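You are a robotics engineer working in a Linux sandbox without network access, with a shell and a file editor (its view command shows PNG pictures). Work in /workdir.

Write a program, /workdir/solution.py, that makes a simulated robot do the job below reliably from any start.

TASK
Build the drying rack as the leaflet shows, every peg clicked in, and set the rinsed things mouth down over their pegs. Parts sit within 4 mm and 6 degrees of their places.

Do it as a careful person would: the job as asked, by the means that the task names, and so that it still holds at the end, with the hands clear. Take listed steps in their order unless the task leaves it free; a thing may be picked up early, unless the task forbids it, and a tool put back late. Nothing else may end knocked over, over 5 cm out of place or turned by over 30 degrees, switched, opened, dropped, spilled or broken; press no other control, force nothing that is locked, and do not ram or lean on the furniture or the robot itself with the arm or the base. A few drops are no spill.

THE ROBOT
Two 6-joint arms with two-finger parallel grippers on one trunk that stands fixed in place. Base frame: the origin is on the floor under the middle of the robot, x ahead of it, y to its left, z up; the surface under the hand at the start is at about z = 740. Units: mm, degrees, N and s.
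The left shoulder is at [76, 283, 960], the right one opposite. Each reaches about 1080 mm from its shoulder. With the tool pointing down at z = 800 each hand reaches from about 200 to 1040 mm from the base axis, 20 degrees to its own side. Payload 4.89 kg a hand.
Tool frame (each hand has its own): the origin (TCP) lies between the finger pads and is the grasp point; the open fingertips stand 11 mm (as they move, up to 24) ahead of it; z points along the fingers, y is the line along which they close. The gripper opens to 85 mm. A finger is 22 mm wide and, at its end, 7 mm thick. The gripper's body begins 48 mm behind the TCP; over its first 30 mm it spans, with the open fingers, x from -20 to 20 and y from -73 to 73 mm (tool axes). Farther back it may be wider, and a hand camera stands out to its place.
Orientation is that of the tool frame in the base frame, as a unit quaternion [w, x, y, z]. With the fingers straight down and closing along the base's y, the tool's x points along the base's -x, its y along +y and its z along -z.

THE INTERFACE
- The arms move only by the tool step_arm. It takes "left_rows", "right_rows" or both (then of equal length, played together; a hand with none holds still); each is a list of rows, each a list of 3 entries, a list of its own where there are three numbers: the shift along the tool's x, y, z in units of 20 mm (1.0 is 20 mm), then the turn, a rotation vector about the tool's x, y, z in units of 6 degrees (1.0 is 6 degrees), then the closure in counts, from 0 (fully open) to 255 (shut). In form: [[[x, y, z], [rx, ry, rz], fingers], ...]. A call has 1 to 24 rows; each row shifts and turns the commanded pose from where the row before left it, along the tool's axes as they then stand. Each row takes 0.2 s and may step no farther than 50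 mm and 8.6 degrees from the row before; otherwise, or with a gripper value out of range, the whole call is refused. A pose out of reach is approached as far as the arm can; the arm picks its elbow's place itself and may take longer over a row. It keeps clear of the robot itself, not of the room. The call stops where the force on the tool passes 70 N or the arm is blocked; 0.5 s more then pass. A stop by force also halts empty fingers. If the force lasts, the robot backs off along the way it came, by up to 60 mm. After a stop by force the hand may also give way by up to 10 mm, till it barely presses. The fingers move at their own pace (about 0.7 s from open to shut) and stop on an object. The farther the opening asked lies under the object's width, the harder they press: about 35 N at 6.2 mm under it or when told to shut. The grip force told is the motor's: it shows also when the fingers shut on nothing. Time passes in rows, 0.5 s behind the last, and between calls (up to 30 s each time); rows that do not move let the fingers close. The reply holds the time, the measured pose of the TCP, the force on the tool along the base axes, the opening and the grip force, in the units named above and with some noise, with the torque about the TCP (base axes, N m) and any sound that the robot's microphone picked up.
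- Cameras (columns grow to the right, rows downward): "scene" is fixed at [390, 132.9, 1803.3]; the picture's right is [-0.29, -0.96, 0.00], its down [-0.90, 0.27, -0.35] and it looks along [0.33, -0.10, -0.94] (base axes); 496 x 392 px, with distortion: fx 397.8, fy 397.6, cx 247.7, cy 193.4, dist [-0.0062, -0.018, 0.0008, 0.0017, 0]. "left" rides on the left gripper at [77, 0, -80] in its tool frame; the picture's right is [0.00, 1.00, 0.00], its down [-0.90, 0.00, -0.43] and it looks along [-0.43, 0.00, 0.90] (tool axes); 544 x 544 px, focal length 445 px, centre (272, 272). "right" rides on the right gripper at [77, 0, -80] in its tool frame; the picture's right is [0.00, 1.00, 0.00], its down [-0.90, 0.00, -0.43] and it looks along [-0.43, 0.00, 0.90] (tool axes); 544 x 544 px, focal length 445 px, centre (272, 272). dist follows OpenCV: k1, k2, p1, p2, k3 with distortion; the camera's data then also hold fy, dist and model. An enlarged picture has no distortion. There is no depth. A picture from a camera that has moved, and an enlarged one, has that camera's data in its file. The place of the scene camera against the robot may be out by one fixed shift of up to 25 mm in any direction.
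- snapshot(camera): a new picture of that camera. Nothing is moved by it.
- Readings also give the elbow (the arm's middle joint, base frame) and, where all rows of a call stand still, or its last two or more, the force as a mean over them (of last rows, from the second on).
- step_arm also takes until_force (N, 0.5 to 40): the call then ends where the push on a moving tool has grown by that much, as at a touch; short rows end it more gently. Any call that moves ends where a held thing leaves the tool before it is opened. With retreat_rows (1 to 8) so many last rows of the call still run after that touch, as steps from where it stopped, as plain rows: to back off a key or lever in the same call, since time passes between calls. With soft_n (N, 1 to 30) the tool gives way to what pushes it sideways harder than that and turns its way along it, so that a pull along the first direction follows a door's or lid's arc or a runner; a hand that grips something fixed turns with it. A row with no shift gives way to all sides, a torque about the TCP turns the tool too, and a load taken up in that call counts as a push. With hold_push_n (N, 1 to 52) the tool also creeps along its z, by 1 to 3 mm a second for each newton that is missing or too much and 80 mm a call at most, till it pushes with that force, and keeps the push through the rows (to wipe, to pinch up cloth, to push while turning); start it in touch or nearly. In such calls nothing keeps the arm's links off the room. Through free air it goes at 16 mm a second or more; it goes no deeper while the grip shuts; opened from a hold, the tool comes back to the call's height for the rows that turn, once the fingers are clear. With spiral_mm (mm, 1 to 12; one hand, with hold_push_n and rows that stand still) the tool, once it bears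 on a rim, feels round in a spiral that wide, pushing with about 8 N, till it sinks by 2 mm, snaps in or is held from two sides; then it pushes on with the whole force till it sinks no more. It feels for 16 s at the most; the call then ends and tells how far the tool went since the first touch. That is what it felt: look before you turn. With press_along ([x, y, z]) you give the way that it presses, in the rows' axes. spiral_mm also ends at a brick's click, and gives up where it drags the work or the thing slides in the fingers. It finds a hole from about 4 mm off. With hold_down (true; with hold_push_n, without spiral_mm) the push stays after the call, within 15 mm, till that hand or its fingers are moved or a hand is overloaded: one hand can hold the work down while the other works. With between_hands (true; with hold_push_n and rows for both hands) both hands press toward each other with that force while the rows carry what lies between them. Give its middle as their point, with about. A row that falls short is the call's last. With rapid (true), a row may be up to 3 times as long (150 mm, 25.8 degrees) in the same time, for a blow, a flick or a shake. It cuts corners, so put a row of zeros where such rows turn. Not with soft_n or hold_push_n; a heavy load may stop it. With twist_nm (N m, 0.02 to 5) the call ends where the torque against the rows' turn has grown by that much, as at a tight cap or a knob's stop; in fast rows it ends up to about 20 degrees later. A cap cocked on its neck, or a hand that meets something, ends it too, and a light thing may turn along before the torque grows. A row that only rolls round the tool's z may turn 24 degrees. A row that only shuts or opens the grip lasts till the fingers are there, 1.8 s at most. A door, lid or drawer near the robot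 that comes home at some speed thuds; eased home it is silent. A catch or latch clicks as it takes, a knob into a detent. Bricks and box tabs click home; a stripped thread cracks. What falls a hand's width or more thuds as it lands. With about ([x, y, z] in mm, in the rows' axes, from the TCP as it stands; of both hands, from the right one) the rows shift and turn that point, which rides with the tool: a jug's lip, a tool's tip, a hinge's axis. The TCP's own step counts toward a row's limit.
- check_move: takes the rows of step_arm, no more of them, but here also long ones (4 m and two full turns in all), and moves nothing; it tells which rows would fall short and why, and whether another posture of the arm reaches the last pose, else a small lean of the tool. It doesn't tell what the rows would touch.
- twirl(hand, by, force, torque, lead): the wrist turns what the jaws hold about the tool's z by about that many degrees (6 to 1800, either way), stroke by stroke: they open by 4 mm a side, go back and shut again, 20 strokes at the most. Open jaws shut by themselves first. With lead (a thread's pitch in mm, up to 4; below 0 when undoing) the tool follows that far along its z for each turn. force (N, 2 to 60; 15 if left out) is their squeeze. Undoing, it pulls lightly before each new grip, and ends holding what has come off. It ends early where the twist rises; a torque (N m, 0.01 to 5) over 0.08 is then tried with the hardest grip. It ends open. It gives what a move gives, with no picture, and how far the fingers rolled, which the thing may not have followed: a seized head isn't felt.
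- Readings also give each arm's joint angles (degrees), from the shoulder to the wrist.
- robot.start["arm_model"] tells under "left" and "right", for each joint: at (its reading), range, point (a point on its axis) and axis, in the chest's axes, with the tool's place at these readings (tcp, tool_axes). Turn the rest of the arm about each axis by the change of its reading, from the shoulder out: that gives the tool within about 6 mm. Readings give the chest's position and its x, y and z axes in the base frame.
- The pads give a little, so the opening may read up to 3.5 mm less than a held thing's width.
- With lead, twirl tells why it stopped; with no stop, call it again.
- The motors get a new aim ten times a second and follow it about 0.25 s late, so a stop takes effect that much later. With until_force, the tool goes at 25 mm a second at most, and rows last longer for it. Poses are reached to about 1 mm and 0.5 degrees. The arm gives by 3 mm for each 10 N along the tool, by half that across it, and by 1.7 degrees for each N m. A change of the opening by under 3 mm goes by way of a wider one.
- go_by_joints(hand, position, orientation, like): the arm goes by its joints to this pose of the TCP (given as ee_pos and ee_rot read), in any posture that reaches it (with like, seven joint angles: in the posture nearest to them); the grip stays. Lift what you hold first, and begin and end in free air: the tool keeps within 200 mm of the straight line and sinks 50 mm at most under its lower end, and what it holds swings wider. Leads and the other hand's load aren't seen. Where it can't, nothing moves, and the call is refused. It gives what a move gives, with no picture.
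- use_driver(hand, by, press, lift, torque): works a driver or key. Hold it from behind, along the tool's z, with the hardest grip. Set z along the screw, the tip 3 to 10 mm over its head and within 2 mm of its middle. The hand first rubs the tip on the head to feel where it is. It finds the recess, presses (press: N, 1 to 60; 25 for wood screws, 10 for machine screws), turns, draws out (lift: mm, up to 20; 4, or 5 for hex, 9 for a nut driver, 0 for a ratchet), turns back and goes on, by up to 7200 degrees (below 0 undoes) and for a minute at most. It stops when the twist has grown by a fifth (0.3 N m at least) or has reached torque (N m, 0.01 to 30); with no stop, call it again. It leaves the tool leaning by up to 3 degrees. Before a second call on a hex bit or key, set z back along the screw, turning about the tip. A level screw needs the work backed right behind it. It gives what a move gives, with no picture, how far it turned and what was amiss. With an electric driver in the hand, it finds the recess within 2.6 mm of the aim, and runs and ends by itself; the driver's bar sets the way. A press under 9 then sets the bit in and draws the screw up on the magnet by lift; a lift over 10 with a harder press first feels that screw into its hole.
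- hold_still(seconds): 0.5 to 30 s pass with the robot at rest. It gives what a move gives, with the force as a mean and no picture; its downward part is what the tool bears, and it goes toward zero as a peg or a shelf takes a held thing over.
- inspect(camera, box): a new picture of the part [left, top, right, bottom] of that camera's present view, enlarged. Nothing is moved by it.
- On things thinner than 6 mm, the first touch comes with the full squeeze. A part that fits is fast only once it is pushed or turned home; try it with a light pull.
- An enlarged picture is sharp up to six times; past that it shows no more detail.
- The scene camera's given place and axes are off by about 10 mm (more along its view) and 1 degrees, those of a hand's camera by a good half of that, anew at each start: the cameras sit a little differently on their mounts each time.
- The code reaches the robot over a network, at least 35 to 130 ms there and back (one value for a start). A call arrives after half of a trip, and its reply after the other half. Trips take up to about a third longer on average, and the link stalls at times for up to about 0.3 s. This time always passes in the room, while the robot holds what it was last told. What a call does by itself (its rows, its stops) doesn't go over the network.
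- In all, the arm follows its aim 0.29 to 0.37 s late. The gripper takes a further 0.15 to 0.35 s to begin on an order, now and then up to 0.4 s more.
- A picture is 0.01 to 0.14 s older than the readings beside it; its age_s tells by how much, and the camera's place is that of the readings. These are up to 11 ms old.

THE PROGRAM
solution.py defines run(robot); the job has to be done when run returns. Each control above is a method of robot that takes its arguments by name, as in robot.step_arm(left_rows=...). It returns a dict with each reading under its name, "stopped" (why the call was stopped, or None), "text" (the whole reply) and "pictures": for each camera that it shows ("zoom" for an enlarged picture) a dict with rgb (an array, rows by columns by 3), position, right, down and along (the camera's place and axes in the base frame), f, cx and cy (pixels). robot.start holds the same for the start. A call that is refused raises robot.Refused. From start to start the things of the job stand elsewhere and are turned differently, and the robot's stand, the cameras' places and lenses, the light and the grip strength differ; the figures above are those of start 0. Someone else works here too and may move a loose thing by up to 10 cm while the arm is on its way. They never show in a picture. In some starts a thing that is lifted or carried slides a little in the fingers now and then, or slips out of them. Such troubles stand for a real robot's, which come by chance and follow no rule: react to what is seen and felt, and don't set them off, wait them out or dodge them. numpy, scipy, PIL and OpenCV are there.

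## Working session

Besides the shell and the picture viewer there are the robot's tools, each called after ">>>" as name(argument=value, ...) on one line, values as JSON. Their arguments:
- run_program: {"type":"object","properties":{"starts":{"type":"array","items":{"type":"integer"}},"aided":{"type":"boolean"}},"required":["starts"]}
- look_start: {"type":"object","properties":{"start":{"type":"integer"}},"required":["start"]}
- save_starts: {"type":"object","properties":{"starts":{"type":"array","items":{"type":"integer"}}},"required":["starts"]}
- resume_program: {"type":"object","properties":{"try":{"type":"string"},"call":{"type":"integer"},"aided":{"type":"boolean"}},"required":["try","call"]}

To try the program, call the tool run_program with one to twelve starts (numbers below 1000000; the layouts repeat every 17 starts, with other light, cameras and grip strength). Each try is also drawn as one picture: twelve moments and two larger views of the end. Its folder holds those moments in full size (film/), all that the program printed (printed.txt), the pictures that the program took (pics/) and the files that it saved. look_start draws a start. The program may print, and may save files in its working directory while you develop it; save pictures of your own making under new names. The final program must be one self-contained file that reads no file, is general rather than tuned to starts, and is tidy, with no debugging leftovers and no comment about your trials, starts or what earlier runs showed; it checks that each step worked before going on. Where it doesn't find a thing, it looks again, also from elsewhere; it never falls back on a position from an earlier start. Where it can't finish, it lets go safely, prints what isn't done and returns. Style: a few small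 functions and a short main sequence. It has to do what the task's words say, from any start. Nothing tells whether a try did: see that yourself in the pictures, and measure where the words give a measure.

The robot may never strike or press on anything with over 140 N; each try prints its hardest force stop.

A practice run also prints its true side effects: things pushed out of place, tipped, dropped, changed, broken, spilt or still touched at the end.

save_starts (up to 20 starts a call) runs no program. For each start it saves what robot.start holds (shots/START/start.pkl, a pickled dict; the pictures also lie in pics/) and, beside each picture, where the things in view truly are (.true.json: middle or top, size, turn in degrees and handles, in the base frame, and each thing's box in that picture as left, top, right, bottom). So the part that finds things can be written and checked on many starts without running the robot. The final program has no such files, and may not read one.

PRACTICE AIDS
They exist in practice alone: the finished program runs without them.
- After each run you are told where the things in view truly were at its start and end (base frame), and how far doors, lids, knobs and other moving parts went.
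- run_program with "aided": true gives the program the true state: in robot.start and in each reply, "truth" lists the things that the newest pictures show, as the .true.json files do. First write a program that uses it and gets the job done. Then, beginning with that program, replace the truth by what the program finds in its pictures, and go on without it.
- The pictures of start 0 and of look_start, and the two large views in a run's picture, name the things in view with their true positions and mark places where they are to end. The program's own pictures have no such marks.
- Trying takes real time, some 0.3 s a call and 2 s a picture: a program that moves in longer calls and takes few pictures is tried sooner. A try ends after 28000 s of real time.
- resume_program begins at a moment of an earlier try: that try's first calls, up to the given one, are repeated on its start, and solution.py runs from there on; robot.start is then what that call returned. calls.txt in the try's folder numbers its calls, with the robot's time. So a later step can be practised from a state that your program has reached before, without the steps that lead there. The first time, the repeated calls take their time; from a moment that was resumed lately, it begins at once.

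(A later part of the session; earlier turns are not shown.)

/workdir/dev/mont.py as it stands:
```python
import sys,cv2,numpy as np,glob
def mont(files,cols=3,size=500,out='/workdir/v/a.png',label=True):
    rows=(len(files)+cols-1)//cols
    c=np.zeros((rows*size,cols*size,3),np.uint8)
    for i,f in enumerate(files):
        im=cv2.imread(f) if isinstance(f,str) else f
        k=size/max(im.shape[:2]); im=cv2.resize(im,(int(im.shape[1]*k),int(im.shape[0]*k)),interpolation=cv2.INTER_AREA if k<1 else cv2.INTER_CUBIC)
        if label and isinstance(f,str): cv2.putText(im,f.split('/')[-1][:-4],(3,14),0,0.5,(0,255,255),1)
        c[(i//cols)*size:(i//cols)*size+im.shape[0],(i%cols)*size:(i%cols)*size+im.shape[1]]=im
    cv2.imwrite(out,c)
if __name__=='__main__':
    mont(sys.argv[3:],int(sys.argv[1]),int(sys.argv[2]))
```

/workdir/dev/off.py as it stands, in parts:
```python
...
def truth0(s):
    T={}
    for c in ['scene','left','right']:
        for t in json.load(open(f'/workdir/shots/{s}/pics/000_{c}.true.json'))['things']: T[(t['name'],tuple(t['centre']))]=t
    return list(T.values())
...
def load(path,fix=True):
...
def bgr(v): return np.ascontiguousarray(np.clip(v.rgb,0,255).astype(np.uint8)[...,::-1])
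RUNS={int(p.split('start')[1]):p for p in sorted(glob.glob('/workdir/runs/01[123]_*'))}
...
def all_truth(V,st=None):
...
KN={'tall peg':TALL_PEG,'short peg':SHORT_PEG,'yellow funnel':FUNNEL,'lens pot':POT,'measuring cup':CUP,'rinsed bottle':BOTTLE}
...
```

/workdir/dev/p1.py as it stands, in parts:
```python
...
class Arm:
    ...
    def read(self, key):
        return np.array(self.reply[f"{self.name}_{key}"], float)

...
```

```bash
cd /workdir; cat dev/p1.py
```

```text
"""Build the drying rack and set the rinsed things mouth down over its pegs.

Lengths are in mm and angles in degrees. A pose is a pair (position, rotation matrix) in the base frame.
"""
from dataclasses import dataclass
from functools import lru_cache
from itertools import product

import cv2
import numpy as np
from scipy.ndimage import map_coordinates
from scipy.optimize import least_squares
from scipy.spatial.transform import Rotation

X, Y, Z = np.eye(3)
TABLE = 740.0
DOWN = np.diag([-1.0, 1.0, -1.0])


class Trouble(Exception):
    """A step did not work out."""


# ---------------------------------------------------------------- geometry

def unit(v):
    return v / np.maximum(np.linalg.norm(v, axis=-1, keepdims=True), 1e-9)


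def turn(axis, degrees=1.0):
    return Rotation.from_rotvec(np.asarray(axis, float) * degrees, degrees=True).as_matrix()


def angle(a, b):
    return np.degrees(np.arccos(np.clip(unit(a) @ unit(b), -1, 1)))


def gap_xy(a, b):
    return np.hypot(*(np.asarray(a)[:2] - np.asarray(b)[:2]))


def frame(axis):
    """A rotation whose z is the axis and whose y is level."""
    y = np.cross(Z, axis)
    y = unit(y) if np.linalg.norm(y) > 1e-6 else Y
    return np.column_stack([np.cross(y, axis), y, axis])


def place(pose, points):
    return pose[0] + np.asarray(points, float) @ pose[1].T


def chain(a, b):
    return place(a, b[0]), a[1] @ b[1]


def inverse(pose):
    return -pose[0] @ pose[1], pose[1].T


def shifted(pose, by):
    return pose[0] + by, pose[1]


def nudged(pose, step):
    """The pose after a shift (step[:3]) and a turn (step[3:]) along its own axes."""
    return chain(pose, (step[:3], turn(step[3:])))


# ---------------------------------------------------------------- arms

UPPER_ARM, FOREARM, WRIST_OFFSET, WRIST_LINK, TOOL_LENGTH = 425, 392, 134, 100, 242
CAMERA_AT, CAMERA_ALONG, CAMERA_DOWN = np.array([77, 0, -80.0]), np.array([-0.43, 0, 0.903]), np.array([-0.903, 0, -0.43])


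def counts(gap):
    return int(np.clip((86.5 - gap) / 0.342, 0, 255))


def tip_reach(gap):
    """How far the fingertips stand ahead of the TCP at this opening."""
    return np.interp(gap, [0, 11, 31, 52, 70, 85], [24, 24.3, 23.5, 20.5, 16.3, 11])


class Arm:
    """One arm: its kinematics, its commanded pose, its camera's correction and what it holds."""

    def __init__(self, robot, name):
        self.robot, self.name, self.side = robot, name, 1 if name == "left" else -1
        self.base = np.add(robot.start["chest position"], robot.start["arm_model"][name]["point"][0])
        self.reply, self.grip, self.held = robot.start, 0, None
        self.lens, self.balance = np.zeros(6), np.ones(3, np.float32)
        self.aim = self.pose

    def read(self, key):
        return np.array(self.reply[f"{self.name}_{key}"], float)

    @property
    def pose(self):
        return self.read("ee_pos"), Rotation.from_quat(np.roll(self.read("ee_rot"), -1)).as_matrix()

    def posture(self, pose):
        """Heading, pitch, swing and roll of the wrist, and the room left to the nearest joint limit."""
        along = pose[1][:, 2]
        v = pose[0] - TOOL_LENGTH * along - self.base
        heading = np.arctan2(v[1], v[0]) + self.side * np.arcsin(min(1, WRIST_OFFSET / np.hypot(v[0], v[1])))
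        c, s = np.cos(heading), np.sin(heading)
        ahead, aside = along[0] * c + along[1] * s, along[1] * c - along[0] * s
        pitch = np.arctan2(-ahead, -along[2])
        link = np.array([c * np.cos(pitch), s * np.cos(pitch), -np.sin(pitch)])
        out, up = v[0] * c + v[1] * s - WRIST_LINK * np.cos(pitch), v[2] - WRIST_LINK * link[2]
        span = (out ** 2 + up ** 2 - UPPER_ARM ** 2 - FOREARM ** 2) / (2 * UPPER_ARM * FOREARM)
        elbow = np.arccos(np.clip(span, -1, 1))
        shoulder = np.arctan2(out, up) - np.arctan2(FOREARM * np.sin(elbow), UPPER_ARM + FOREARM * np.cos(elbow))
        roll = np.arctan2(-link @ pose[1][:, 1], -link @ pose[1][:, 0])
        wrist = np.degrees([heading, pitch, np.arcsin(np.clip(aside, -1, 1)), roll])
        elbow, bend = np.degrees([elbow, shoulder + elbow - pitch])
        return wrist, min(elbow - 14, 150 - elbow, bend + 55, 262 - bend, 72 - abs(wrist[2]), 172 - abs(wrist[3]))

    def line(self, start, end, stride=45.0):
        """Poses on a straight line, the wrist's joints turning evenly."""
        a, b = self.posture(start)[0], self.posture(end)[0]
        n = int(max(np.linalg.norm(end[0] - start[0]) / stride, np.abs(b - a).sum() / 8.2)) + 1
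        return [(start[0] + (end[0] - start[0]) * t, orientation(a + (b - a) * t)) for t in np.arange(1, n + 1) / n]

    def path(self, *waypoints, stride=45.0):
        stops = (self.aim,) + waypoints
        return [pose for a, b in zip(stops, stops[1:]) for pose in self.line(a, b, stride)]

    def rows(self, poses):
        rows = []
        for pose in poses:
            shift, rotation = chain(inverse(self.aim), pose)
            rows.append([(shift / 20).tolist(), (Rotation.from_matrix(rotation).as_rotvec(degrees=True) / 6).tolist(), self.grip])
            self.aim = pose
        return rows

    def move(self, *waypoints, stride=45.0, **options):
        return play({self: self.path(*waypoints, stride=stride)}, **options)

    def fingers(self, gap):
        """Sets the opening and returns the one reached."""
        self.grip = counts(gap)
        play({self: [self.aim]})
        return float(self.read("finger_gap"))

    def look(self, at=None, radius=None):
        """A picture of the hand's camera: the whole view, or enlarged round a point."""
        if at is None:
            return View(self.robot.snapshot(camera=self.name)["pictures"][self.name], self)
        mount = (CAMERA_AT, np.column_stack([Y, CAMERA_DOWN, CAMERA_ALONG]))
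        x, y, depth = place(inverse(nudged(chain(self.pose, mount), self.lens)), at)
        half = np.clip(445 * radius / depth, 46, 272)
        u, v = np.clip(272 + 445 * np.array([x, y]) / depth, half, 544 - half)
        box = [int(u - half), int(v - half), int(u - half) + int(2 * half), int(v - half) + int(2 * half)]
        return View(self.robot.inspect(camera=self.name, box=box)["pictures"]["zoom"], self)


def orientation(wrist):
    heading, pitch, swing, roll = wrist
    return Rotation.from_euler("ZYX", [heading, pitch, swing], degrees=True).as_matrix() @ turn(Z, roll) @ DOWN


def play(paths, **options):
    """Runs the arms through their poses together. Returns why the move stopped early, if it did."""
    length = max(map(len, paths.values()))
    for i in range(0, length, 24):
        rows = {f"{arm.name}_rows": arm.rows((poses + poses[-1:] * length)[i:min(i + 24, length)]) for arm, poses in paths.items()}
        reply = next(iter(paths)).robot.step_arm(**rows, **options)
        stopped = reply["stopped"] or ("out of reach" if "out of reach" in reply["text"] else None)
        for arm in paths:
            arm.reply = reply
            if stopped:
                arm.aim = arm.pose
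        if stopped:
            return stopped
    return None


def viewpoint(target, distance, yaw=0.0, lean=0.0, swing=0.0):
    """The tool pose whose camera has the target in the middle of its view."""
    rotation = orientation([yaw, lean, swing, 0])
    return target - rotation @ (CAMERA_AT + CAMERA_ALONG * distance), rotation


# ---------------------------------------------------------------- pictures

class View:
    """A picture of a hand's camera, with the camera's place as corrected."""

    def __init__(self, picture, arm):
        self.rgb = cv2.GaussianBlur(picture["rgb"].astype(np.float32), (0, 0), 0.6) * arm.balance
        self.gray = self.rgb.mean(axis=2) + 1
        self.f, self.centre = picture["f"], np.array([picture["cx"], picture["cy"]]) - 0.5
        axes = np.column_stack([picture["right"], picture["down"], picture["along"]])
        self.stated = np.array(picture["position"], float), Rotation.from_matrix(axes).as_matrix()
        self.pose = nudged(self.stated, arm.lens)
        self.tool, self.gap = arm.pose, float(arm.read("finger_gap"))

    def pixels(self, points, pose=None):
        position, axes = pose or self.pose
        local = (points - position) @ axes
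        return self.centre + self.f * local[..., :2] / np.maximum(local[..., 2:], 1)

    def shows(self, points):
        return np.all(abs(self.pixels(points) - self.centre) < self.centre - 2, axis=-1)

    def rays(self, pixels):
        flat = (np.asarray(pixels, float) - self.centre) / self.f
        return unit(np.concatenate([flat, np.ones_like(flat[..., :1])], axis=-1) @ self.pose[1].T)

    def on_level(self, pixels, z):
        rays = self.rays(pixels)
        return self.pose[0] + rays * (z - self.pose[0][2]) / np.minimum(rays[..., 2:], -1e-3)

    def scale(self, point):
        """Pixels for one mm at this point."""
        return self.f / max((point - self.pose[0]) @ self.pose[1][:, 2], 1)


def blobs(mask, least=6):
    """The pixel coordinates of each connected patch."""
    count, labels, stats, _ = cv2.connectedComponentsWithStats(mask.astype(np.uint8))
    for i in range(1, count):
        left, top, width, height, area = stats[i]
        if area >= least:
            yield np.argwhere(labels[top:top + height, left:left + width] == i)[:, ::-1] + [left, top]


# ---------------------------------------------------------------- the deck

DECK_TOP = TABLE + 20
SLOTS = np.array([(side * (40 + 12 * i), 7, 0) for side in (-1, 1) for i in range(7)], float)
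HOLES = np.array([(-90, 44, 0), (-30, 44, 0), (30, 44, 0), (90, 44, 0), (-80, -40, 0), (0, -40, 0), (80, -40, 0)], float)
FIN = np.array([0, 7, 22.0])


def deck_marks(view, z):
    """The pixels of the middles of dark slots and of round holes in a pale surface at this height."""
    size = int(14 * view.f / (view.pose[0][2] - z)) | 1
    paper = cv2.morphologyEx(view.gray, cv2.MORPH_CLOSE, np.ones((size, size), np.uint8))
    ink = 1 - view.gray / paper
    slots, holes = [], []
    for pixels in blobs((ink > 0.3) & (paper > 70)):
        if pixels.min() < 2 or np.any(pixels.max(axis=0) > np.array(ink.shape[::-1]) - 3):
            continue
        points = view.on_level(pixels, z)
        narrow, long = np.sqrt(12 * np.abs(np.linalg.eigvalsh(np.cov(points[:, :2].T))))
        middle = view.pixels(np.average(points, axis=0, weights=ink[pixels[:, 1], pixels[:, 0]]))
        if 22.5 < long < 30 and 1.5 < narrow < 5.5:
            slots.append(middle)
        elif 4 < narrow and long < 10:
            holes.append(middle)
    return np.reshape(slots, (-1, 2)), np.reshape(holes, (-1, 2))


def distances(a, b):
    return np.linalg.norm(a[:, None] - b[None], axis=2)


def spot_deck(view, z=DECK_TOP):
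    """The rough pose of the deck from its slots and holes in one picture, or None."""
    marks = deck_marks(view, z)
    best, pose = 0, None
    if len(marks[0]) < 6 or len(marks[1]) < 2:
        return None
    for level in z + np.arange(-12, 13, 4):
        slots, holes = (view.on_level(pixels, level) for pixels in marks)
        for i, j in np.argwhere(abs(distances(slots, slots) - 48) < 1.5):
            rotation = turn(Z, np.degrees(np.arctan2(*(slots[j] - slots[i])[1::-1])))
            for slot in SLOTS:
                guess = slots[i] - rotation @ slot, rotation
                slot_hits = np.clip(1.1 - distances(place(guess, SLOTS), slots).min(axis=1) / 5, 0, 1).sum()
                hole_hits = np.clip(1.5 - distances(place(guess, HOLES), holes).min(axis=1) / 6, 0, 1).sum()
                if slot_hits > 5 and hole_hits > 1.5 and slot_hits + hole_hits > best:
                    best, pose = slot_hits + hole_hits, guess
    return pose


def match_slots(view, deck):
    """The slots that show near where this deck pose has them: their deck coordinates and pixels."""
    pixels = deck_marks(view, deck[0][2])[0]
    apart = distances(view.on_level(pixels, deck[0][2]), place(deck, SLOTS))
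    near = apart.min(axis=1) < 4
    return SLOTS[apart.argmin(axis=1)[near]], pixels[near]


def calibrate(arm, views):
    """Corrects the place and the colours of the arm's camera from several pictures of the deck. Returns the deck's pose."""
    seen = [(view, deck) for view in views if (deck := spot_deck(view))]
    if len(seen) < 4:
        raise Trouble("the deck shows in too few pictures")
    matches = [(view, *match_slots(view, deck)) for view, deck in seen]

    def misses(x):
        deck = nudged(seen[0][1], x[6:])
        parts = [(view.pixels(place(deck, slots), nudged(view.stated, x[:6])) - pixels).ravel() for view, slots, pixels in matches]
        return np.concatenate(parts + [x[:3] / 100, x[3:6] / 10, x[9:10]])

    fit = least_squares(misses, least_squares(misses, np.zeros(12)).x, loss="cauchy", f_scale=0.5)
    if np.median(abs(fit.fun)) > 0.6:
        raise Trouble("the pictures of the deck disagree")
    beside = [(view, view.pixels(place(deck, SLOTS - 25 * Y)).clip(0, 543).astype(int)) for view, deck in seen]
    white = np.median([view.rgb[v, u] / view.gray[v, u] for view, pixels in beside for u, v in pixels], axis=0)
    arm.lens, arm.balance = fit.x[:6], arm.balance / white * white.mean()
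    return nudged(seen[0][1], fit.x[6:])
```

```bash
cd /workdir; cat dev/p2.py; cat dev/off.py
```

```text
# ---------------------------------------------------------------- shapes and how they are fitted to pictures

RANDOM = np.random.default_rng(0)
DOUBT = 0.15


def circle(centre, radius, step=3.0):
    """Points on a level circle, each with the piece of the line that it stands for."""
    n = max(6, int(2 * np.pi * radius / step))
    out = np.array([[np.cos(a), np.sin(a), 0] for a in np.arange(n) * 2 * np.pi / n])
    return np.hstack([centre + radius * out, np.cross(Z, out) * 2 * np.pi * radius / n])


def stroke(a, b, step):
    """The same for a straight line."""
    a, b = np.array(a, float), np.array(b, float)
    n = max(1, round(np.linalg.norm(b - a) / step))
    return np.array([[*(a + (b - a) * (i + 0.5) / n), *((b - a) / n)] for i in range(n)])


def rectangle(centre, half_x, half_y, step=8.0):
    corners = np.add(centre, [(-half_x, -half_y, 0), (half_x, -half_y, 0), (half_x, half_y, 0), (-half_x, half_y, 0)])
    return np.vstack([stroke(a, b, step) for a, b in zip(corners, np.roll(corners, 1, axis=0))])


class Shape:
    """Edges that show in a picture. With a colour (hue, least saturation), only the edges of that colour count."""

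    def __init__(self, edges, colour=None):
        self.edges, self.colour = np.vstack(edges).T.astype(np.float32), colour

    def outline(self, eyes):
        """The edges as seen from each of these places, and the turn that brings them into the shape's own axes."""
        return self.edges[None], np.eye(3)


class Kind:
    """A round thing. Its profile of (height, radius) runs from the foot, the end that goes down onto the deck.

    Its own z runs from its middle to its head. tilts are the ways in which it can rest, the likeliest first;
    plain is its usual score in a picture; rings are further lines round it.
    """

    def __init__(self, name, profile, tilts, plain, colour=None, rings=()):
        self.name, self.tilts, self.plain, self.colour, self.length = name, tilts, plain, colour, profile[-1][0]
        self.profile = np.array(profile) - [self.length / 2, 0]
        self.rings = np.vstack([circle((s - self.length / 2) * Z, r, 2.5) for s, r in [*profile, *rings]])
        looks = [self.seen_from(turn(Y, tilt) @ Z * 280) for tilt in range(0, 181, 2)]
        most = max(map(len, looks))
        self.looks = np.float32([np.pad(look, ((0, most - len(look)), (0, 0))).T for look in looks])

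    def radius(self, heights):
        return np.interp(heights, *self.profile.T, left=-1, right=-1)

    def seen_from(self, eye):
        """The edges that show from this place in the xz plane; lines that fall together count once."""
        s, r, rise, flare = np.vstack([stroke(a, b, 2.5) for a, b in zip(self.profile, self.profile[1:]) if b[0] > a[0]]).T
        c = (r + flare / rise * (eye[2] - s)) / max(eye[0], 1e-3)
        n = np.sqrt(np.clip(1 - c * c, 0, 1))
        sides = np.column_stack([r * c, r * n, s, flare * c, flare * n, rise])[n > 0]
        edges = np.vstack([self.rings, sides, sides * [1, -1, 1, 1, -1, 1]])
        sight = unit(eye - edges[:, :3])
        if self.colour:
            x, y, z = (edges[:, :3] + sight * np.arange(0.7, 80, 0.7)[:, None, None]).T
            hidden = np.any(np.hypot(x, y) < self.radius(z) - 0.2, axis=1)
            edges, sight = edges[~hidden], sight[~hidden]
        steps = np.cross(sight, edges[:, 3:])
        overlap = np.exp(-(distances(sight, sight) * 280 / 1.5) ** 2) * (unit(steps) @ unit(steps).T) ** 2
        edges[:, 3:] /= np.maximum(1, overlap @ np.linalg.norm(steps, axis=1) / 2.7)[:, None]
        return edges

    def outline(self, eyes):
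        tilts = np.degrees(np.arccos(unit(eyes)[:, 2]))
        return self.looks[np.rint(tilts / 2).astype(int)], turn(np.degrees(np.arctan2(eyes[:, 1:2], eyes[:, :1])) * Z)

    def depth(self, axis):
        """How far it reaches below its middle."""
        return np.max(self.profile @ [-axis[2], np.hypot(axis[0], axis[1])])


TALL_PEG = Kind("tall peg", [(0, 4), (8, 4), (8, 11), (12, 11), (12, 6.3), (54, 6.3), (59, 4.3), (62, 1.5)],
                (0, 35, 66, 94), 100, (220, 0.5))
SHORT_PEG = Kind("short peg", [(0, 4), (8, 4), (8, 7.5), (11, 7.5), (11, 6.3), (24, 6.3), (29, 4.3), (32, 1.5)],
                 (0, 35, 66, 94), 100, (24, 0.55))
FUNNEL = Kind("funnel", [(0, 25.5), (4, 25.5), (34, 6), (56, 5)], (0, 110), 100, (47, 0.55))
POT = Kind("pot", [(0, 16), (36, 16)], (180, 0, 90), 100, (344, 0.24), rings=[(0, 14)])
CUP = Kind("cup", [(0, 20.5), (42, 16)], (180, 0, 96), 100, rings=[(40.5, 15.3)])
BOTTLE = Kind("bottle", [(0, 9), (13.5, 9), (15, 10.5), (25.5, 17), (79.5, 17)], (180, 0, 90), 100,
              rings=[(0, 7.3), (40.5, 17), (52.5, 17)])


def stain(view, colour):
    """How much each pixel has of this colour, from 0 to 1."""
    hue, saturation, value = cv2.split(cv2.cvtColor(view.rgb, cv2.COLOR_RGB2HSV))
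    off = abs((hue - colour[0] + 180) % 360 - 180)
    return np.clip((14 - off) / 4, 0, 1) * np.clip(saturation / colour[1] * 1.6 - 0.6, 0, 1) * np.clip(value / 12 - 1, 0, 1)


@lru_cache(maxsize=120)
def edge_field(view, colour, blur):
    """For each pixel, the strength and the doubled direction of the edge near it."""
    if blur > 1:
        return cv2.GaussianBlur(edge_field(view, colour, 1), (0, 0), (blur ** 2 - 1) ** 0.5) * blur ** 0.8
    if colour:
        return edge_field(view, None, 1) * cv2.dilate(cv2.blur(stain(view, colour), (3, 3)), np.ones((5, 5)))[..., None]
    gx, gy = (cv2.Scharr(np.sqrt(view.rgb + 8), -1, *order, scale=1 / 32) for order in ((1, 0), (0, 1)))
    energy = (gx * gx + gy * gy).sum(axis=2)
    field = np.dstack([(gy * gy - gx * gx).sum(axis=2), -2 * (gx * gy).sum(axis=2)])
    nearby = cv2.dilate(energy, np.ones((5, 5))) + 5 * np.median(energy) + 1e-4
    return cv2.GaussianBlur(field / nearby[..., None], (0, 0), 1) * 1.6


def explained(shape, view, positions, rotations, blur):
    """For each of many poses, the length of the shape's outline that lies on edges in the picture, less some of the rest."""
    outline, spin = shape.outline(np.einsum("ni,nij->nj", view.pose[0] - positions, rotations))
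    axes = np.float32(view.pose[1].T @ rotations @ spin)
    x, y, depth = (axes @ outline[:, :3] + np.float32((positions - view.pose[0]) @ view.pose[1])[..., None]).transpose(1, 0, 2)
    dx, dy, dz = (axes @ outline[:, 3:]).transpose(1, 0, 2)
    x, y = x / np.maximum(depth, 1), y / np.maximum(depth, 1)
    dx, dy = dx - x * dz, dy - y * dz
    field = edge_field(view, shape.colour, 2 ** round(np.log2(max(1, blur * view.scale(positions.mean(axis=0))))))
    found = cv2.remap(field, x * float(view.f) + float(view.centre[0]), y * float(view.f) + float(view.centre[1]), cv2.INTER_LINEAR)
    length = np.sqrt(dx * dx + dy * dy) + 1e-6
    return ((found[..., 0] * (dx * dx - dy * dy) + found[..., 1] * 2 * dx * dy) / length - DOUBT * length).sum(axis=1)


def refine(shape, views, pose, spread, blurs=(1.8, 0.9, 0.45, 0.25)):
    """Searches round a pose, by steps of about this spread along and about its own axes, for the best fit."""
    mean, scatter = np.zeros(6), np.eye(6)
    for blur in np.repeat(blurs, 8):
        trials = mean + RANDOM.standard_normal((200, 6)) @ scatter
        steps = trials * spread
        positions, rotations = place(pose, steps[:, :3]), pose[1] @ turn(steps[:, 3:])
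        scores = sum(explained(shape, view, positions, rotations, blur) for view in views)
        best = trials[np.argsort(scores)[-40:]] - mean
        mean, scatter = mean + best.mean(axis=0), np.linalg.cholesky(0.6 * best.T @ best / 40 + 0.4 * scatter.T @ scatter).T
    return nudged(pose, mean * spread)


def support(shape, views, positions, rotation, blur):
    """The length of outline found for each of these places, in the two pictures that show the most of it."""
    scores = np.zeros((len(views) + 1, len(positions)))
    for view, row in zip(views, scores):
        shown = np.flatnonzero(view.shows(positions))
        for part in np.array_split(shown, len(shown) // 500 + 1) if len(shown) else ():
            row[part] = explained(shape, view, positions[part], np.tile(rotation, (len(part), 1, 1)), blur)
    second, first = np.sort(scores, axis=0)[-2:]
    return 0.3 * first + 0.7 * second


@dataclass(eq=False)
class Thing:
    kind: Kind
    pose: tuple
    quality: float = 1.0

    @property
    def axis(self):
        return self.pose[1][:, 2]


def measure(kind, views, pose, spread=2.0):
    """Fits a thing that is near this pose. An upright one is taken to stand plumb unless it clearly leans."""
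    views = [view for view in views if view.shows(pose[0])]
    fits = [(refine(kind, views, pose, np.array([spread] * 3 + [7, 7, 0])), 1.0)]
    if abs(fits[0][0][1][2, 2]) > 0.96:
        plumb = fits[0][0][0], frame(Z * np.sign(pose[1][2, 2]))
        fits.append((refine(kind, views, plumb, np.array([1, 1, 1, 0, 0, 0]), (0.45, 0.25)), 1.1))
    things = [Thing(kind, fit, bonus * support(kind, views, fit[0][None], fit[1], 0.5)[0] / kind.plain) for fit, bonus in fits]
    return max(things, key=lambda thing: thing.quality)


def likely_spots(kind, views, spots):
    """Those of the spots where two pictures show the thing's colour or, for glass, any edges."""
    votes = np.zeros(len(spots))
    for view in views:
        shown = np.flatnonzero(view.shows(spots))
        u, v = view.pixels(spots[shown]).astype(int).T
        votes[shown] += signs(view, kind.colour)[v, u]
    return spots[votes >= 2]


@lru_cache(maxsize=20)
def signs(view, colour):
    if colour:
        return stain(view, colour) > 0.5
    return cv2.GaussianBlur(np.linalg.norm(edge_field(view, None, 1), axis=2), (0, 0), view.f / 40) > 0.11


def find(kind, views, area, count, tilts=None, floors=(2, 11, 19), step=4.0):
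    """The best matches for a kind of thing, at the spots (x, y) of an area and in any way it can rest."""
    guesses = []
    for tilt, floor in product(tilts or kind.tilts, floors):
        height = TABLE + floor + kind.depth(turn(Y, tilt) @ Z)
        spots = likely_spots(kind, views, np.column_stack([area, np.full(len(area), height)]))
        for heading in range(0, 360, 20) if tilt % 180 else [0]:
            rotation = frame(turn(Z, heading) @ turn(Y, tilt) @ Z)
            scores = support(kind, views, spots, rotation, step / 2)
            guesses += [(scores[i], spots[i], rotation) for i in np.argsort(-scores)[:40]]
    chosen = []
    for _, spot, rotation in sorted(guesses, key=lambda guess: -guess[0]):
        near = [other for other in chosen if gap_xy(spot, other[0]) < kind.length / 3]
        if len(near) < 3 and len(chosen) < 3 * count + 3 and all(angle(rotation[:, 2], other[1][:, 2]) > 50 for other in near):
            chosen.append((spot, rotation))
    return [measure(kind, views, pose) for pose in chosen]


def grid(low, high, step):
    return np.mgrid[low[0]:high[0]:step, low[1]:high[1]:step].reshape(2, -1).T
"offline helpers"
import sys,json,pickle,glob,os,types,cv2,numpy as np
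sys.path.insert(0,'/workdir/dev')
from mont import mont
np.set_printoptions(precision=2,suppress=True,linewidth=170)
def source():
    return ''.join(open(f).read() for f in sorted(glob.glob('/workdir/dev/p[0-9].py')))
exec(compile(source(),'sol','exec'))
class FakeRobot:
    def __init__(s,start): s.start=start
def start_views(s):
    d=pickle.load(open(f'/workdir/shots/{s}/start.pkl','rb')); r=FakeRobot(d)
    arms={h:Arm(r,h) for h in('left','right')}
    return arms,{h:View(d['pictures'][h],arms[h]) for h in arms}
def truth0(s):
    T={}
    for c in ['scene','left','right']:
        for t in json.load(open(f'/workdir/shots/{s}/pics/000_{c}.true.json'))['things']: T[(t['name'],tuple(t['centre']))]=t
    return list(T.values())
def yaw(R): return np.degrees(np.arctan2(R[1,0],R[0,0]))
class FakeArm:
    def __init__(s,v,base):
        s.name=v['hand']; s.lens=v['lens']; s.balance=v['balance']; s.reply=v['reply']
    read=Arm.read; pose=Arm.pose
def load(path,fix=True):
    "views of a collection run; with fix, each with its hand's final lens"
    d=pickle.load(open(path+'/data.pkl','rb')); out=[]
    last={}
    for v in d['views']: last[v['hand']]=(v['lens'],v['balance'])
    LENS=pickle.load(open('/workdir/dev/lens.pkl','rb')); n=int(path.split('start')[1])
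    for h in last:
        if (n,h) in LENS and os.path.basename(path)[:3] in('011','012','013'): last[h]=(LENS[n,h],last[h][1])
    for v in d['views']:
        a=FakeArm(v,None)
        if fix: a.lens,a.balance=last[v['hand']]
        w=View(v['pic'],a); w.tag=v['tag']; w.truth=v['truth']; w.hand=v['hand']; w.raw=v['pic']['rgb']; out.append(w)
    return d['start'],out
def bgr(v): return np.ascontiguousarray(np.clip(v.rgb,0,255).astype(np.uint8)[...,::-1])
RUNS={int(p.split('start')[1]):p for p in sorted(glob.glob('/workdir/runs/01[123]_*'))}
RUNS[24]='/workdir/runs/012_start24'
def all_truth(V,st=None):
    "latest truth of the survey and close views"
    T={}
    for v in V:
        if v.tag in('survey','calR') or isinstance(v.tag,tuple):
            for t in v.truth or []: T[(t['name'],)+tuple(np.round(np.array(t['centre'][:2])/8))]=t
    out=[]
    for t in T.values():
        if not any(o['name']==t['name'] and gap_xy(o['centre'],t['centre'])<6 for o in out): out.append(t)
    return out
KN={'tall peg':TALL_PEG,'short peg':SHORT_PEG,'yellow funnel':FUNNEL,'lens pot':POT,'measuring cup':CUP,'rinsed bottle':BOTTLE}
def things_truth(s,V):
    T=[]
    for t in all_truth(V)+truth0(s)+truth0(s%17):
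        if t['name'] in KN and not any(o['name']==t['name'] and gap_xy(o['centre'],t['centre'])<6 for o in T): T.append(t)
    return T
def draw(v,shape,pose,im=None,k=1,col=(0,0,255)):
    im=bgr(v) if im is None else im
    eye=(v.pose[0]-pose[0])@pose[1]
    o,sp=shape.outline(eye[None]); o=o[0].T; o=o[abs(o[:,3:]).sum(1)>0]
    for q in v.pixels(place((pose[0],pose[1]@np.reshape(sp,(3,3))),o[:,:3])): cv2.circle(im,tuple(((q+.5)*k*8-4).round().astype(int).clip(-9999,99999).tolist()),10,col,-1,cv2.LINE_AA,3)
    return im
def crop(v,shape,pose,h=45,n=380,gamma=.7):
    k=3 if v.f<600 else 1
    im=cv2.resize((255*(bgr(v)/255.)**gamma).astype(np.uint8),None,fx=k,fy=k,interpolation=cv2.INTER_CUBIC); draw(v,shape,pose,im,k)
    u=v.pixels(pose[0])*k; h=h*v.scale(pose[0])*k
    return cv2.warpAffine(im,np.array([[2*h/n,0,u[0]-h],[0,2*h/n,u[1]-h]]),(n,n),flags=cv2.WARP_INVERSE_MAP|cv2.INTER_LINEAR)
def seeing(views,p): return [v for v in views if np.all(abs(v.pixels(np.array(p))-272)<262)]
```

```bash
cd /workdir; cat dev/c1.py; cat /tmp/c.py; cat dev/mont.py; ls runs; ls shots/0 shots/0/pics; python -c "
import json
d=json.load(open('shots/0/pics/000_scene.true.json'))
for t in d['things']: print(t)
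"
```

```text
import pickle
SAVE=[]
_V=View.__init__
def _init(self,picture,arm):
    _V(self,picture,arm); SAVE.append(dict(tag=TAG[0],pic=picture,hand=arm.name,reply={k:v for k,v in arm.reply.items() if k not in('pictures','truth')},lens=arm.lens,balance=arm.balance,truth=TRUTH(arm)))
View.__init__=_init
TAG=['start']
LAST={}
def TRUTH(arm): return arm.reply.get('truth')
def calib(arm,deck):
    views=[]
    for d,yaw,lean,swing in ((300,0,25,0),(290,55,0,0),(270,0,-8,22),(290,-55,0,0),(270,0,12,-25)):
        s=arm.side
        pose=viewpoint(deck,d,yaw*s+np.degrees(np.arctan2(deck[1]-arm.base[1],deck[0]-arm.base[0])),lean,swing*s)
        arm.move(pose); views.append(arm.look())
    deck=calibrate(arm,views); print(arm.name,arm.lens.round(2),arm.balance.round(2),deck[0].round(1),np.degrees(np.arctan2(deck[1][1,0],deck[1][0,0])).round(1),angle(deck[1][:,2],Z).round(1))
    return deck
def run(robot):
  try:
    L,R=Arm(robot,'left'),Arm(robot,'right'); T=robot.start['truth']
    tray=[t for t in T if t['name']=='drip tray'][0]; 
    deck=spot_deck(View(robot.start['pictures']['left'],L))
    R.move((np.array([480,-520,1050.]),DOWN))
    if not deck:
        L.move((np.array([560,260,1080.]),DOWN)); deck=spot_deck(L.look())
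    TAG[0]='calL'; deck=calib(L,deck[0])
    TAG[0]='tray'; c=np.array(tray['centre']); ty=tray['yaw']
    for dy in (70,-40):
        L.move((np.array([c[0]-60,c[1]+dy,1040]),DOWN)); L.look()
    dyaw=np.degrees(np.arctan2(deck[1][1,0],deck[1][0,0]))
    f=place(deck,FIN)+6*Z
    goal=(np.array([c[0],c[1],DECK_TOP]),turn(Z,ty))
    best=max((0,180),key=lambda k:min(L.posture((f,turn(Z,dyaw+k)@DOWN))[1],60)+min(L.posture((goal[0],turn(Z,ty+k)@DOWN))[1],60))
    g=(f,turn(Z,dyaw+best)@DOWN); L.grip=counts(35)
    L.move(shifted(g,90*Z)); L.move(g,stride=20); print(L.fingers(0))
    L.move(shifted(g,110*Z),stride=25)
    TAG[0]='deckheld'; L.look()
    g2=(place(goal,FIN)+6*Z,turn(Z,ty+best)@DOWN)
    print(L.move(shifted(g2,110*Z),shifted(g2,25*Z),stride=30)); L.look()
    print(L.move(shifted(g2,-4*Z),stride=3,until_force=5),L.pose[0]); L.fingers(35)
    L.move(shifted(g2,120*Z)); L.grip=0
    play({L:L.path((np.array([480,420,1050.]),DOWN)),R:R.path((np.array([480,-350,1050.]),DOWN))})
    TAG[0]='calR'; calib(R,goal[0]); 
    TAG[0]='survey'
    for (x,yl,yr) in ((480,420,-80),(480,200,-300),(480,-20,-520),(740,-20,-520),(740,200,-300),(740,420,-80)):
        print(play({L:L.path((np.array([x,yl,1050.]),DOWN)),R:R.path((np.array([x,yr,1050.]),DOWN))}),end=' ')
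        L.look(); R.look()
    play({L:L.path((np.array([500,420,1050.]),DOWN)),R:R.path((np.array([500,-400,1050.]),DOWN))})
    b=[t for t in T if t['name']=='rinsed bottle']; b.sort(key=lambda t:-t['tilt'])
    for arm,ts in ((R,[t for t in T if t['name']=='measuring cup']+b[:1]),(L,[t for t in T if 'peg' in t['name'][-3:] and t['tilt']>20])):
        for t in ts:
            P=np.array(t['centre']); TAG[0]=('close',t)
            arm.move((np.array([min(arm.aim[0][0],700),P[1],1000]),DOWN))
            for dy in (65,-65):
                arm.move((np.array([min(P[0]-40,900),P[1]+dy,960]),DOWN)); arm.look(P,65)
        arm.move((np.array([min(arm.aim[0][0],700),arm.aim[0][1],1000]),DOWN),(np.array([500,450*arm.side,1050.]),DOWN))
  finally:
    pickle.dump(dict(start={k:v for k,v in robot.start.items() if k!='pictures'},views=SAVE),open('data.pkl','wb'))
exec(open('/workdir/dev/off.py').read())
import time
cv2.setNumThreads(1)
area=grid((300,-700),(1060,620),4)
for s in map(int,sys.argv[1:]):
    st,V=load(RUNS[s]); S=[v for v in V if v.tag=='survey']; T=things_truth(s,V)
    for k,n in ((TALL_PEG,4),(SHORT_PEG,3),(FUNNEL,1),(POT,1),(BOTTLE,4),(CUP,1)):
        t0=time.time(); F=find(k,S,area,n) if k.colour else find(k,S,area,n,k.tilts[:1],(2,)); out=[]
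        for f in sorted(F,key=lambda f:-f.quality):
            t=min(T,key=lambda t:np.linalg.norm(f.pose[0]-t['centre'])); d=np.linalg.norm(f.pose[0]-t['centre']); tilt=angle(f.axis,Z if k.tilts[0]==0 else -Z)
            ok=KN[t['name']] is k and d<4 and abs(tilt-t['tilt'])<9
            out.append(f"{f.quality:.2f}"+('*' if ok else f"({KN[t['name']].name[:3]},t{tilt:.0f})" if d<25 else ''))
        print(s,k.name,f'{time.time()-t0:.1f}s',' '.join(out[:n+4]))
import sys,cv2,numpy as np,glob
def mont(files,cols=3,size=500,out='/workdir/v/a.png',label=True):
    rows=(len(files)+cols-1)//cols
    c=np.zeros((rows*size,cols*size,3),np.uint8)
    for i,f in enumerate(files):
        im=cv2.imread(f) if isinstance(f,str) else f
        k=size/max(im.shape[:2]); im=cv2.resize(im,(int(im.shape[1]*k),int(im.shape[0]*k)),interpolation=cv2.INTER_AREA if k<1 else cv2.INTER_CUBIC)
        if label and isinstance(f,str): cv2.putText(im,f.split('/')[-1][:-4],(3,14),0,0.5,(0,255,255),1)
        c[(i//cols)*size:(i//cols)*size+im.shape[0],(i%cols)*size:(i%cols)*size+im.shape[1]]=im
    cv2.imwrite(out,c)
if __name__=='__main__':
    mont(sys.argv[3:],int(sys.argv[1]),int(sys.argv[2]))
002_start1
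003_start0
004_start4
005_start1
005_start11
005_start13
005_start14
005_start16
005_start4
005_start6
005_start9
006_start0
007_start0
008_start0
009_start0
011_start26
011_start27
012_start17
012_start18
012_start19
012_start20
012_start21
012_start22
012_start23
012_start24
013_start20
013_start22
013_start24
013_start25
013_start28
013_start29
013_start30
013_start31
013_start32
013_start33
014_start26
015_start26
016_start20
016_start26
shots/0:
pics
start.pkl

shots/0/pics:
000_left.json
000_left.png
000_left.true.json
000_right.json
000_right.png
000_right.true.json
000_scene.json
000_scene.png
000_scene.true.json
{'name': 'drip tray', 'centre': [665.0, -38.0, 748.0], 'size': [256.0, 156.0, 16.0], 'yaw': -90.0, 'tilt': 0, 'foot_top_z': [740.0, 756.0], 'box': [234, 177, 341, 254]}
{'name': 'peg deck', 'centre': [615.0, 349.0, 765.0], 'size': [246.0, 146.0, 38.0], 'yaw': -58.0, 'tilt': 1, 'foot_top_z': [744.0, 786.0], 'box': [107, 220, 204, 328]}
{'name': 'rinsed bottle', 'centre': [445.0, -407.0, 780.0], 'size': [34.0, 34.0, 80.0], 'yaw': -134.0, 'tilt': 0, 'foot_top_z': [740.0, 819.0], 'box': [439, 246, 463, 260]}
{'name': 'rinsed bottle', 'centre': [878.0, -382.0, 780.0], 'size': [34.0, 34.0, 80.0], 'yaw': -49.0, 'tilt': 0, 'foot_top_z': [740.0, 819.0], 'box': [368, 102, 384, 124]}
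{'name': 'rinsed bottle', 'centre': [483.0, -270.0, 780.0], 'size': [34.0, 34.0, 80.0], 'yaw': 140.0, 'tilt': 0, 'foot_top_z': [740.0, 819.0], 'box': [385, 244, 405, 261]}
{'name': 'rinsed bottle', 'centre': [798.0, -321.0, 784.0], 'size': [34.0, 34.0, 80.0], 'yaw': 43.0, 'tilt': 0, 'foot_top_z': [744.0, 823.0], 'box': [359, 131, 375, 152]}
{'name': 'measuring cup', 'centre': [495.0, 12.0, 761.0], 'size': [41.0, 41.0, 42.0], 'yaw': -170.0, 'tilt': 0, 'foot_top_z': [740.0, 782.0], 'box': [282, 270, 298, 287]}
{'name': 'yellow funnel', 'centre': [696.0, -399.0, 772.0], 'size': [51.0, 51.0, 56.0], 'yaw': 33.0, 'tilt': 0, 'foot_top_z': [744.0, 800.0], 'box': [394, 160, 413, 179]}
{'name': 'lens pot', 'centre': [694.0, -283.0, 762.0], 'size': [32.0, 32.0, 36.0], 'yaw': -43.0, 'tilt': 0, 'foot_top_z': [744.0, 780.0], 'box': [360, 172, 375, 187]}
{'name': 'tall peg', 'centre': [841.0, 439.0, 771.0], 'size': [22.0, 22.0, 62.0], 'yaw': 168.0, 'tilt': 0, 'foot_top_z': [740.0, 802.0], 'box': [96, 195, 108, 207]}
{'name': 'tall peg', 'centre': [684.0, 143.0, 775.0], 'size': [22.0, 22.0, 62.0], 'yaw': -65.0, 'tilt': 0, 'foot_top_z': [744.0, 806.0], 'box': [216, 219, 225, 230]}
{'name': 'tall peg', 'centre': [646.0, 116.0, 771.0], 'size': [22.0, 22.0, 62.0], 'yaw': -172.0, 'tilt': 0, 'foot_top_z': [740.0, 802.0], 'box': [230, 230, 239, 241]}
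{'name': 'tall peg', 'centre': [773.0, -146.0, 771.0], 'size': [22.0, 22.0, 62.0], 'yaw': 44.0, 'tilt': 0, 'foot_top_z': [740.0, 802.0], 'box': [307, 160, 315, 174]}
{'name': 'short peg', 'centre': [850.0, 300.0, 756.0], 'size': [15.0, 15.0, 32.0], 'yaw': -59.0, 'tilt': 0, 'foot_top_z': [740.0, 772.0], 'box': [148, 183, 155, 190]}
{'name': 'short peg', 'centre': [890.0, 357.0, 756.0], 'size': [15.0, 15.0, 32.0], 'yaw': 41.0, 'tilt': 0, 'foot_top_z': [740.0, 772.0], 'box': [126, 175, 133, 183]}
{'name': 'short peg', 'centre': [817.0, 381.0, 768.0], 'size': [15.0, 15.0, 32.0], 'yaw': 80.0, 'tilt': 0, 'foot_top_z': [752.0, 784.0], 'box': [120, 200, 127, 207]}
```

View /workdir/start0/pics/000_scene.png

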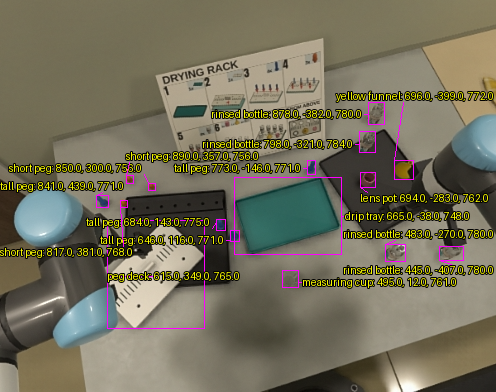

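```bash
cd /workdir; cat > /tmp/a.py <<'E'
exec(open('/workdir/dev/off.py').read())
s=int(sys.argv[1])
st,V=load(RUNS[s]); S=[v for v in V if v.tag=='survey']
mont([bgr(v) for v in S],4,440)
E
python /tmp/a.py 31
```

```text
(no output)
```

View /workdir/v/a.png

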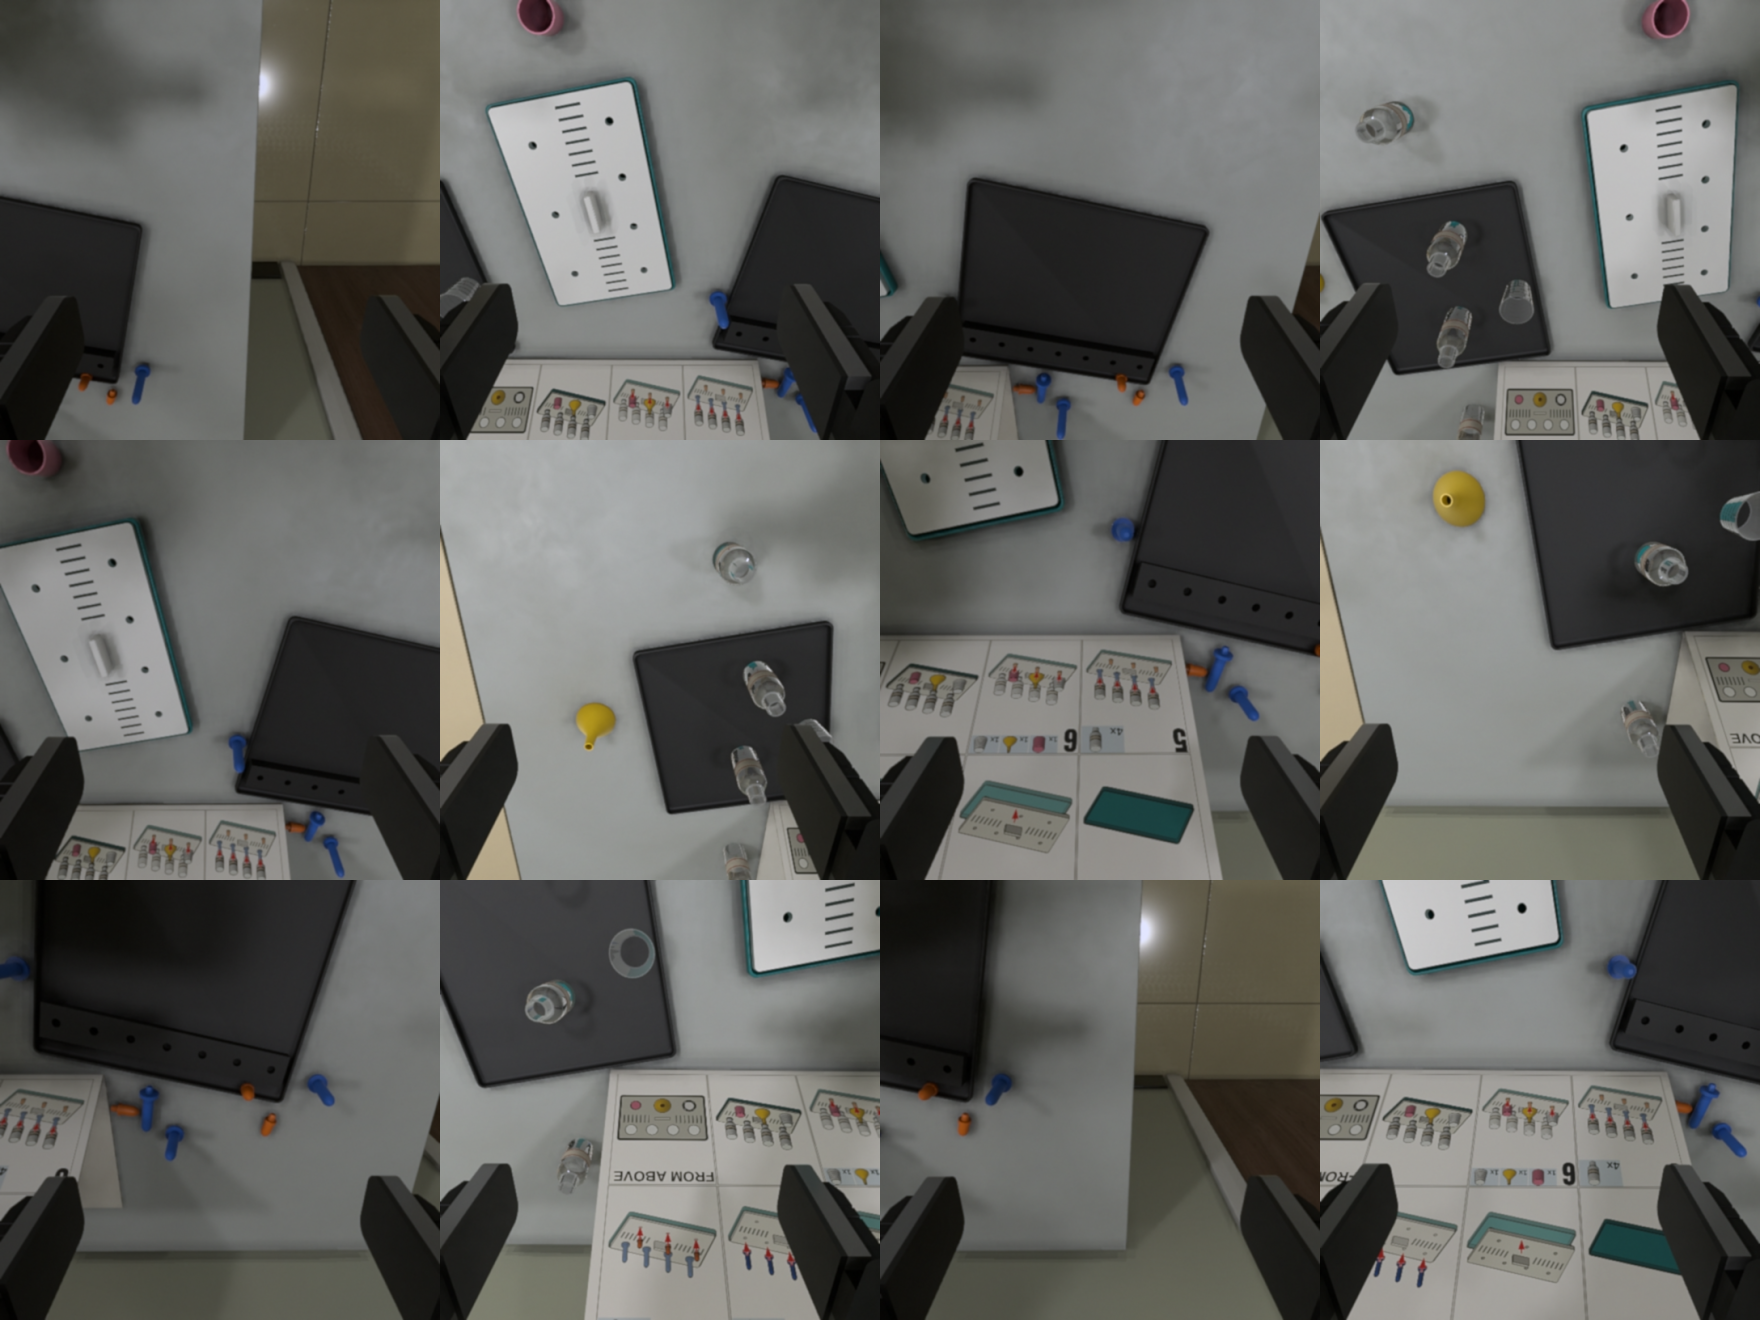

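```bash
cd /workdir; cat > /tmp/a.py <<'E'
exec(open('/workdir/dev/off.py').read())
for s in sorted(RUNS):
    if s==24: continue
    st,V=load(RUNS[s]); T=all_truth(V)+truth0(s)+truth0(s%17)
    for v in V: T+=v.truth or []
    seen=set()
    for t in T:
        if t['name'] not in KN and t['name'] not in seen and t['name'] not in('peg deck','drip tray'):
            seen.add(t['name']); print(s,t['name'],t['centre'],t['size'],t['yaw'],t['foot_top_z'])
E
python /tmp/a.py
```

```text
17 leaflet [952.0, -12.0, 873.0] [420.0, 193.0, 265.0] -92.0 [740.0, 1005.0]
17 job tray [686.0, 267.0, 749.0] [280.0, 260.0, 18.0] -102.0 [740.0, 758.0]
18 leaflet [882.0, -89.0, 873.0] [420.0, 193.0, 265.0] -91.0 [740.0, 1005.0]
18 job tray [635.0, 218.0, 749.0] [280.0, 260.0, 18.0] -102.0 [740.0, 758.0]
19 job tray [736.0, 217.0, 749.0] [280.0, 260.0, 18.0] -102.0 [740.0, 758.0]
19 leaflet [955.0, -88.0, 873.0] [420.0, 193.0, 265.0] -90.0 [740.0, 1005.0]
21 job tray [675.0, 182.0, 749.0] [280.0, 260.0, 18.0] -102.0 [740.0, 758.0]
21 leaflet [926.0, -142.0, 873.0] [420.0, 193.0, 265.0] -81.0 [740.0, 1005.0]
23 leaflet [885.0, -35.0, 873.0] [420.0, 193.0, 265.0] -99.0 [740.0, 1005.0]
23 job tray [628.0, 265.0, 749.0] [280.0, 260.0, 18.0] -100.0 [740.0, 758.0]Traceback (most recent call last):
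  File "/tmp/a.py", line 9, in <module>
    seen.add(t['name']); print(s,t['name'],t['centre'],t['size'],t['yaw'],t['foot_top_z'])
                                                       ~^^^^^^^^
KeyError: 'size'
```

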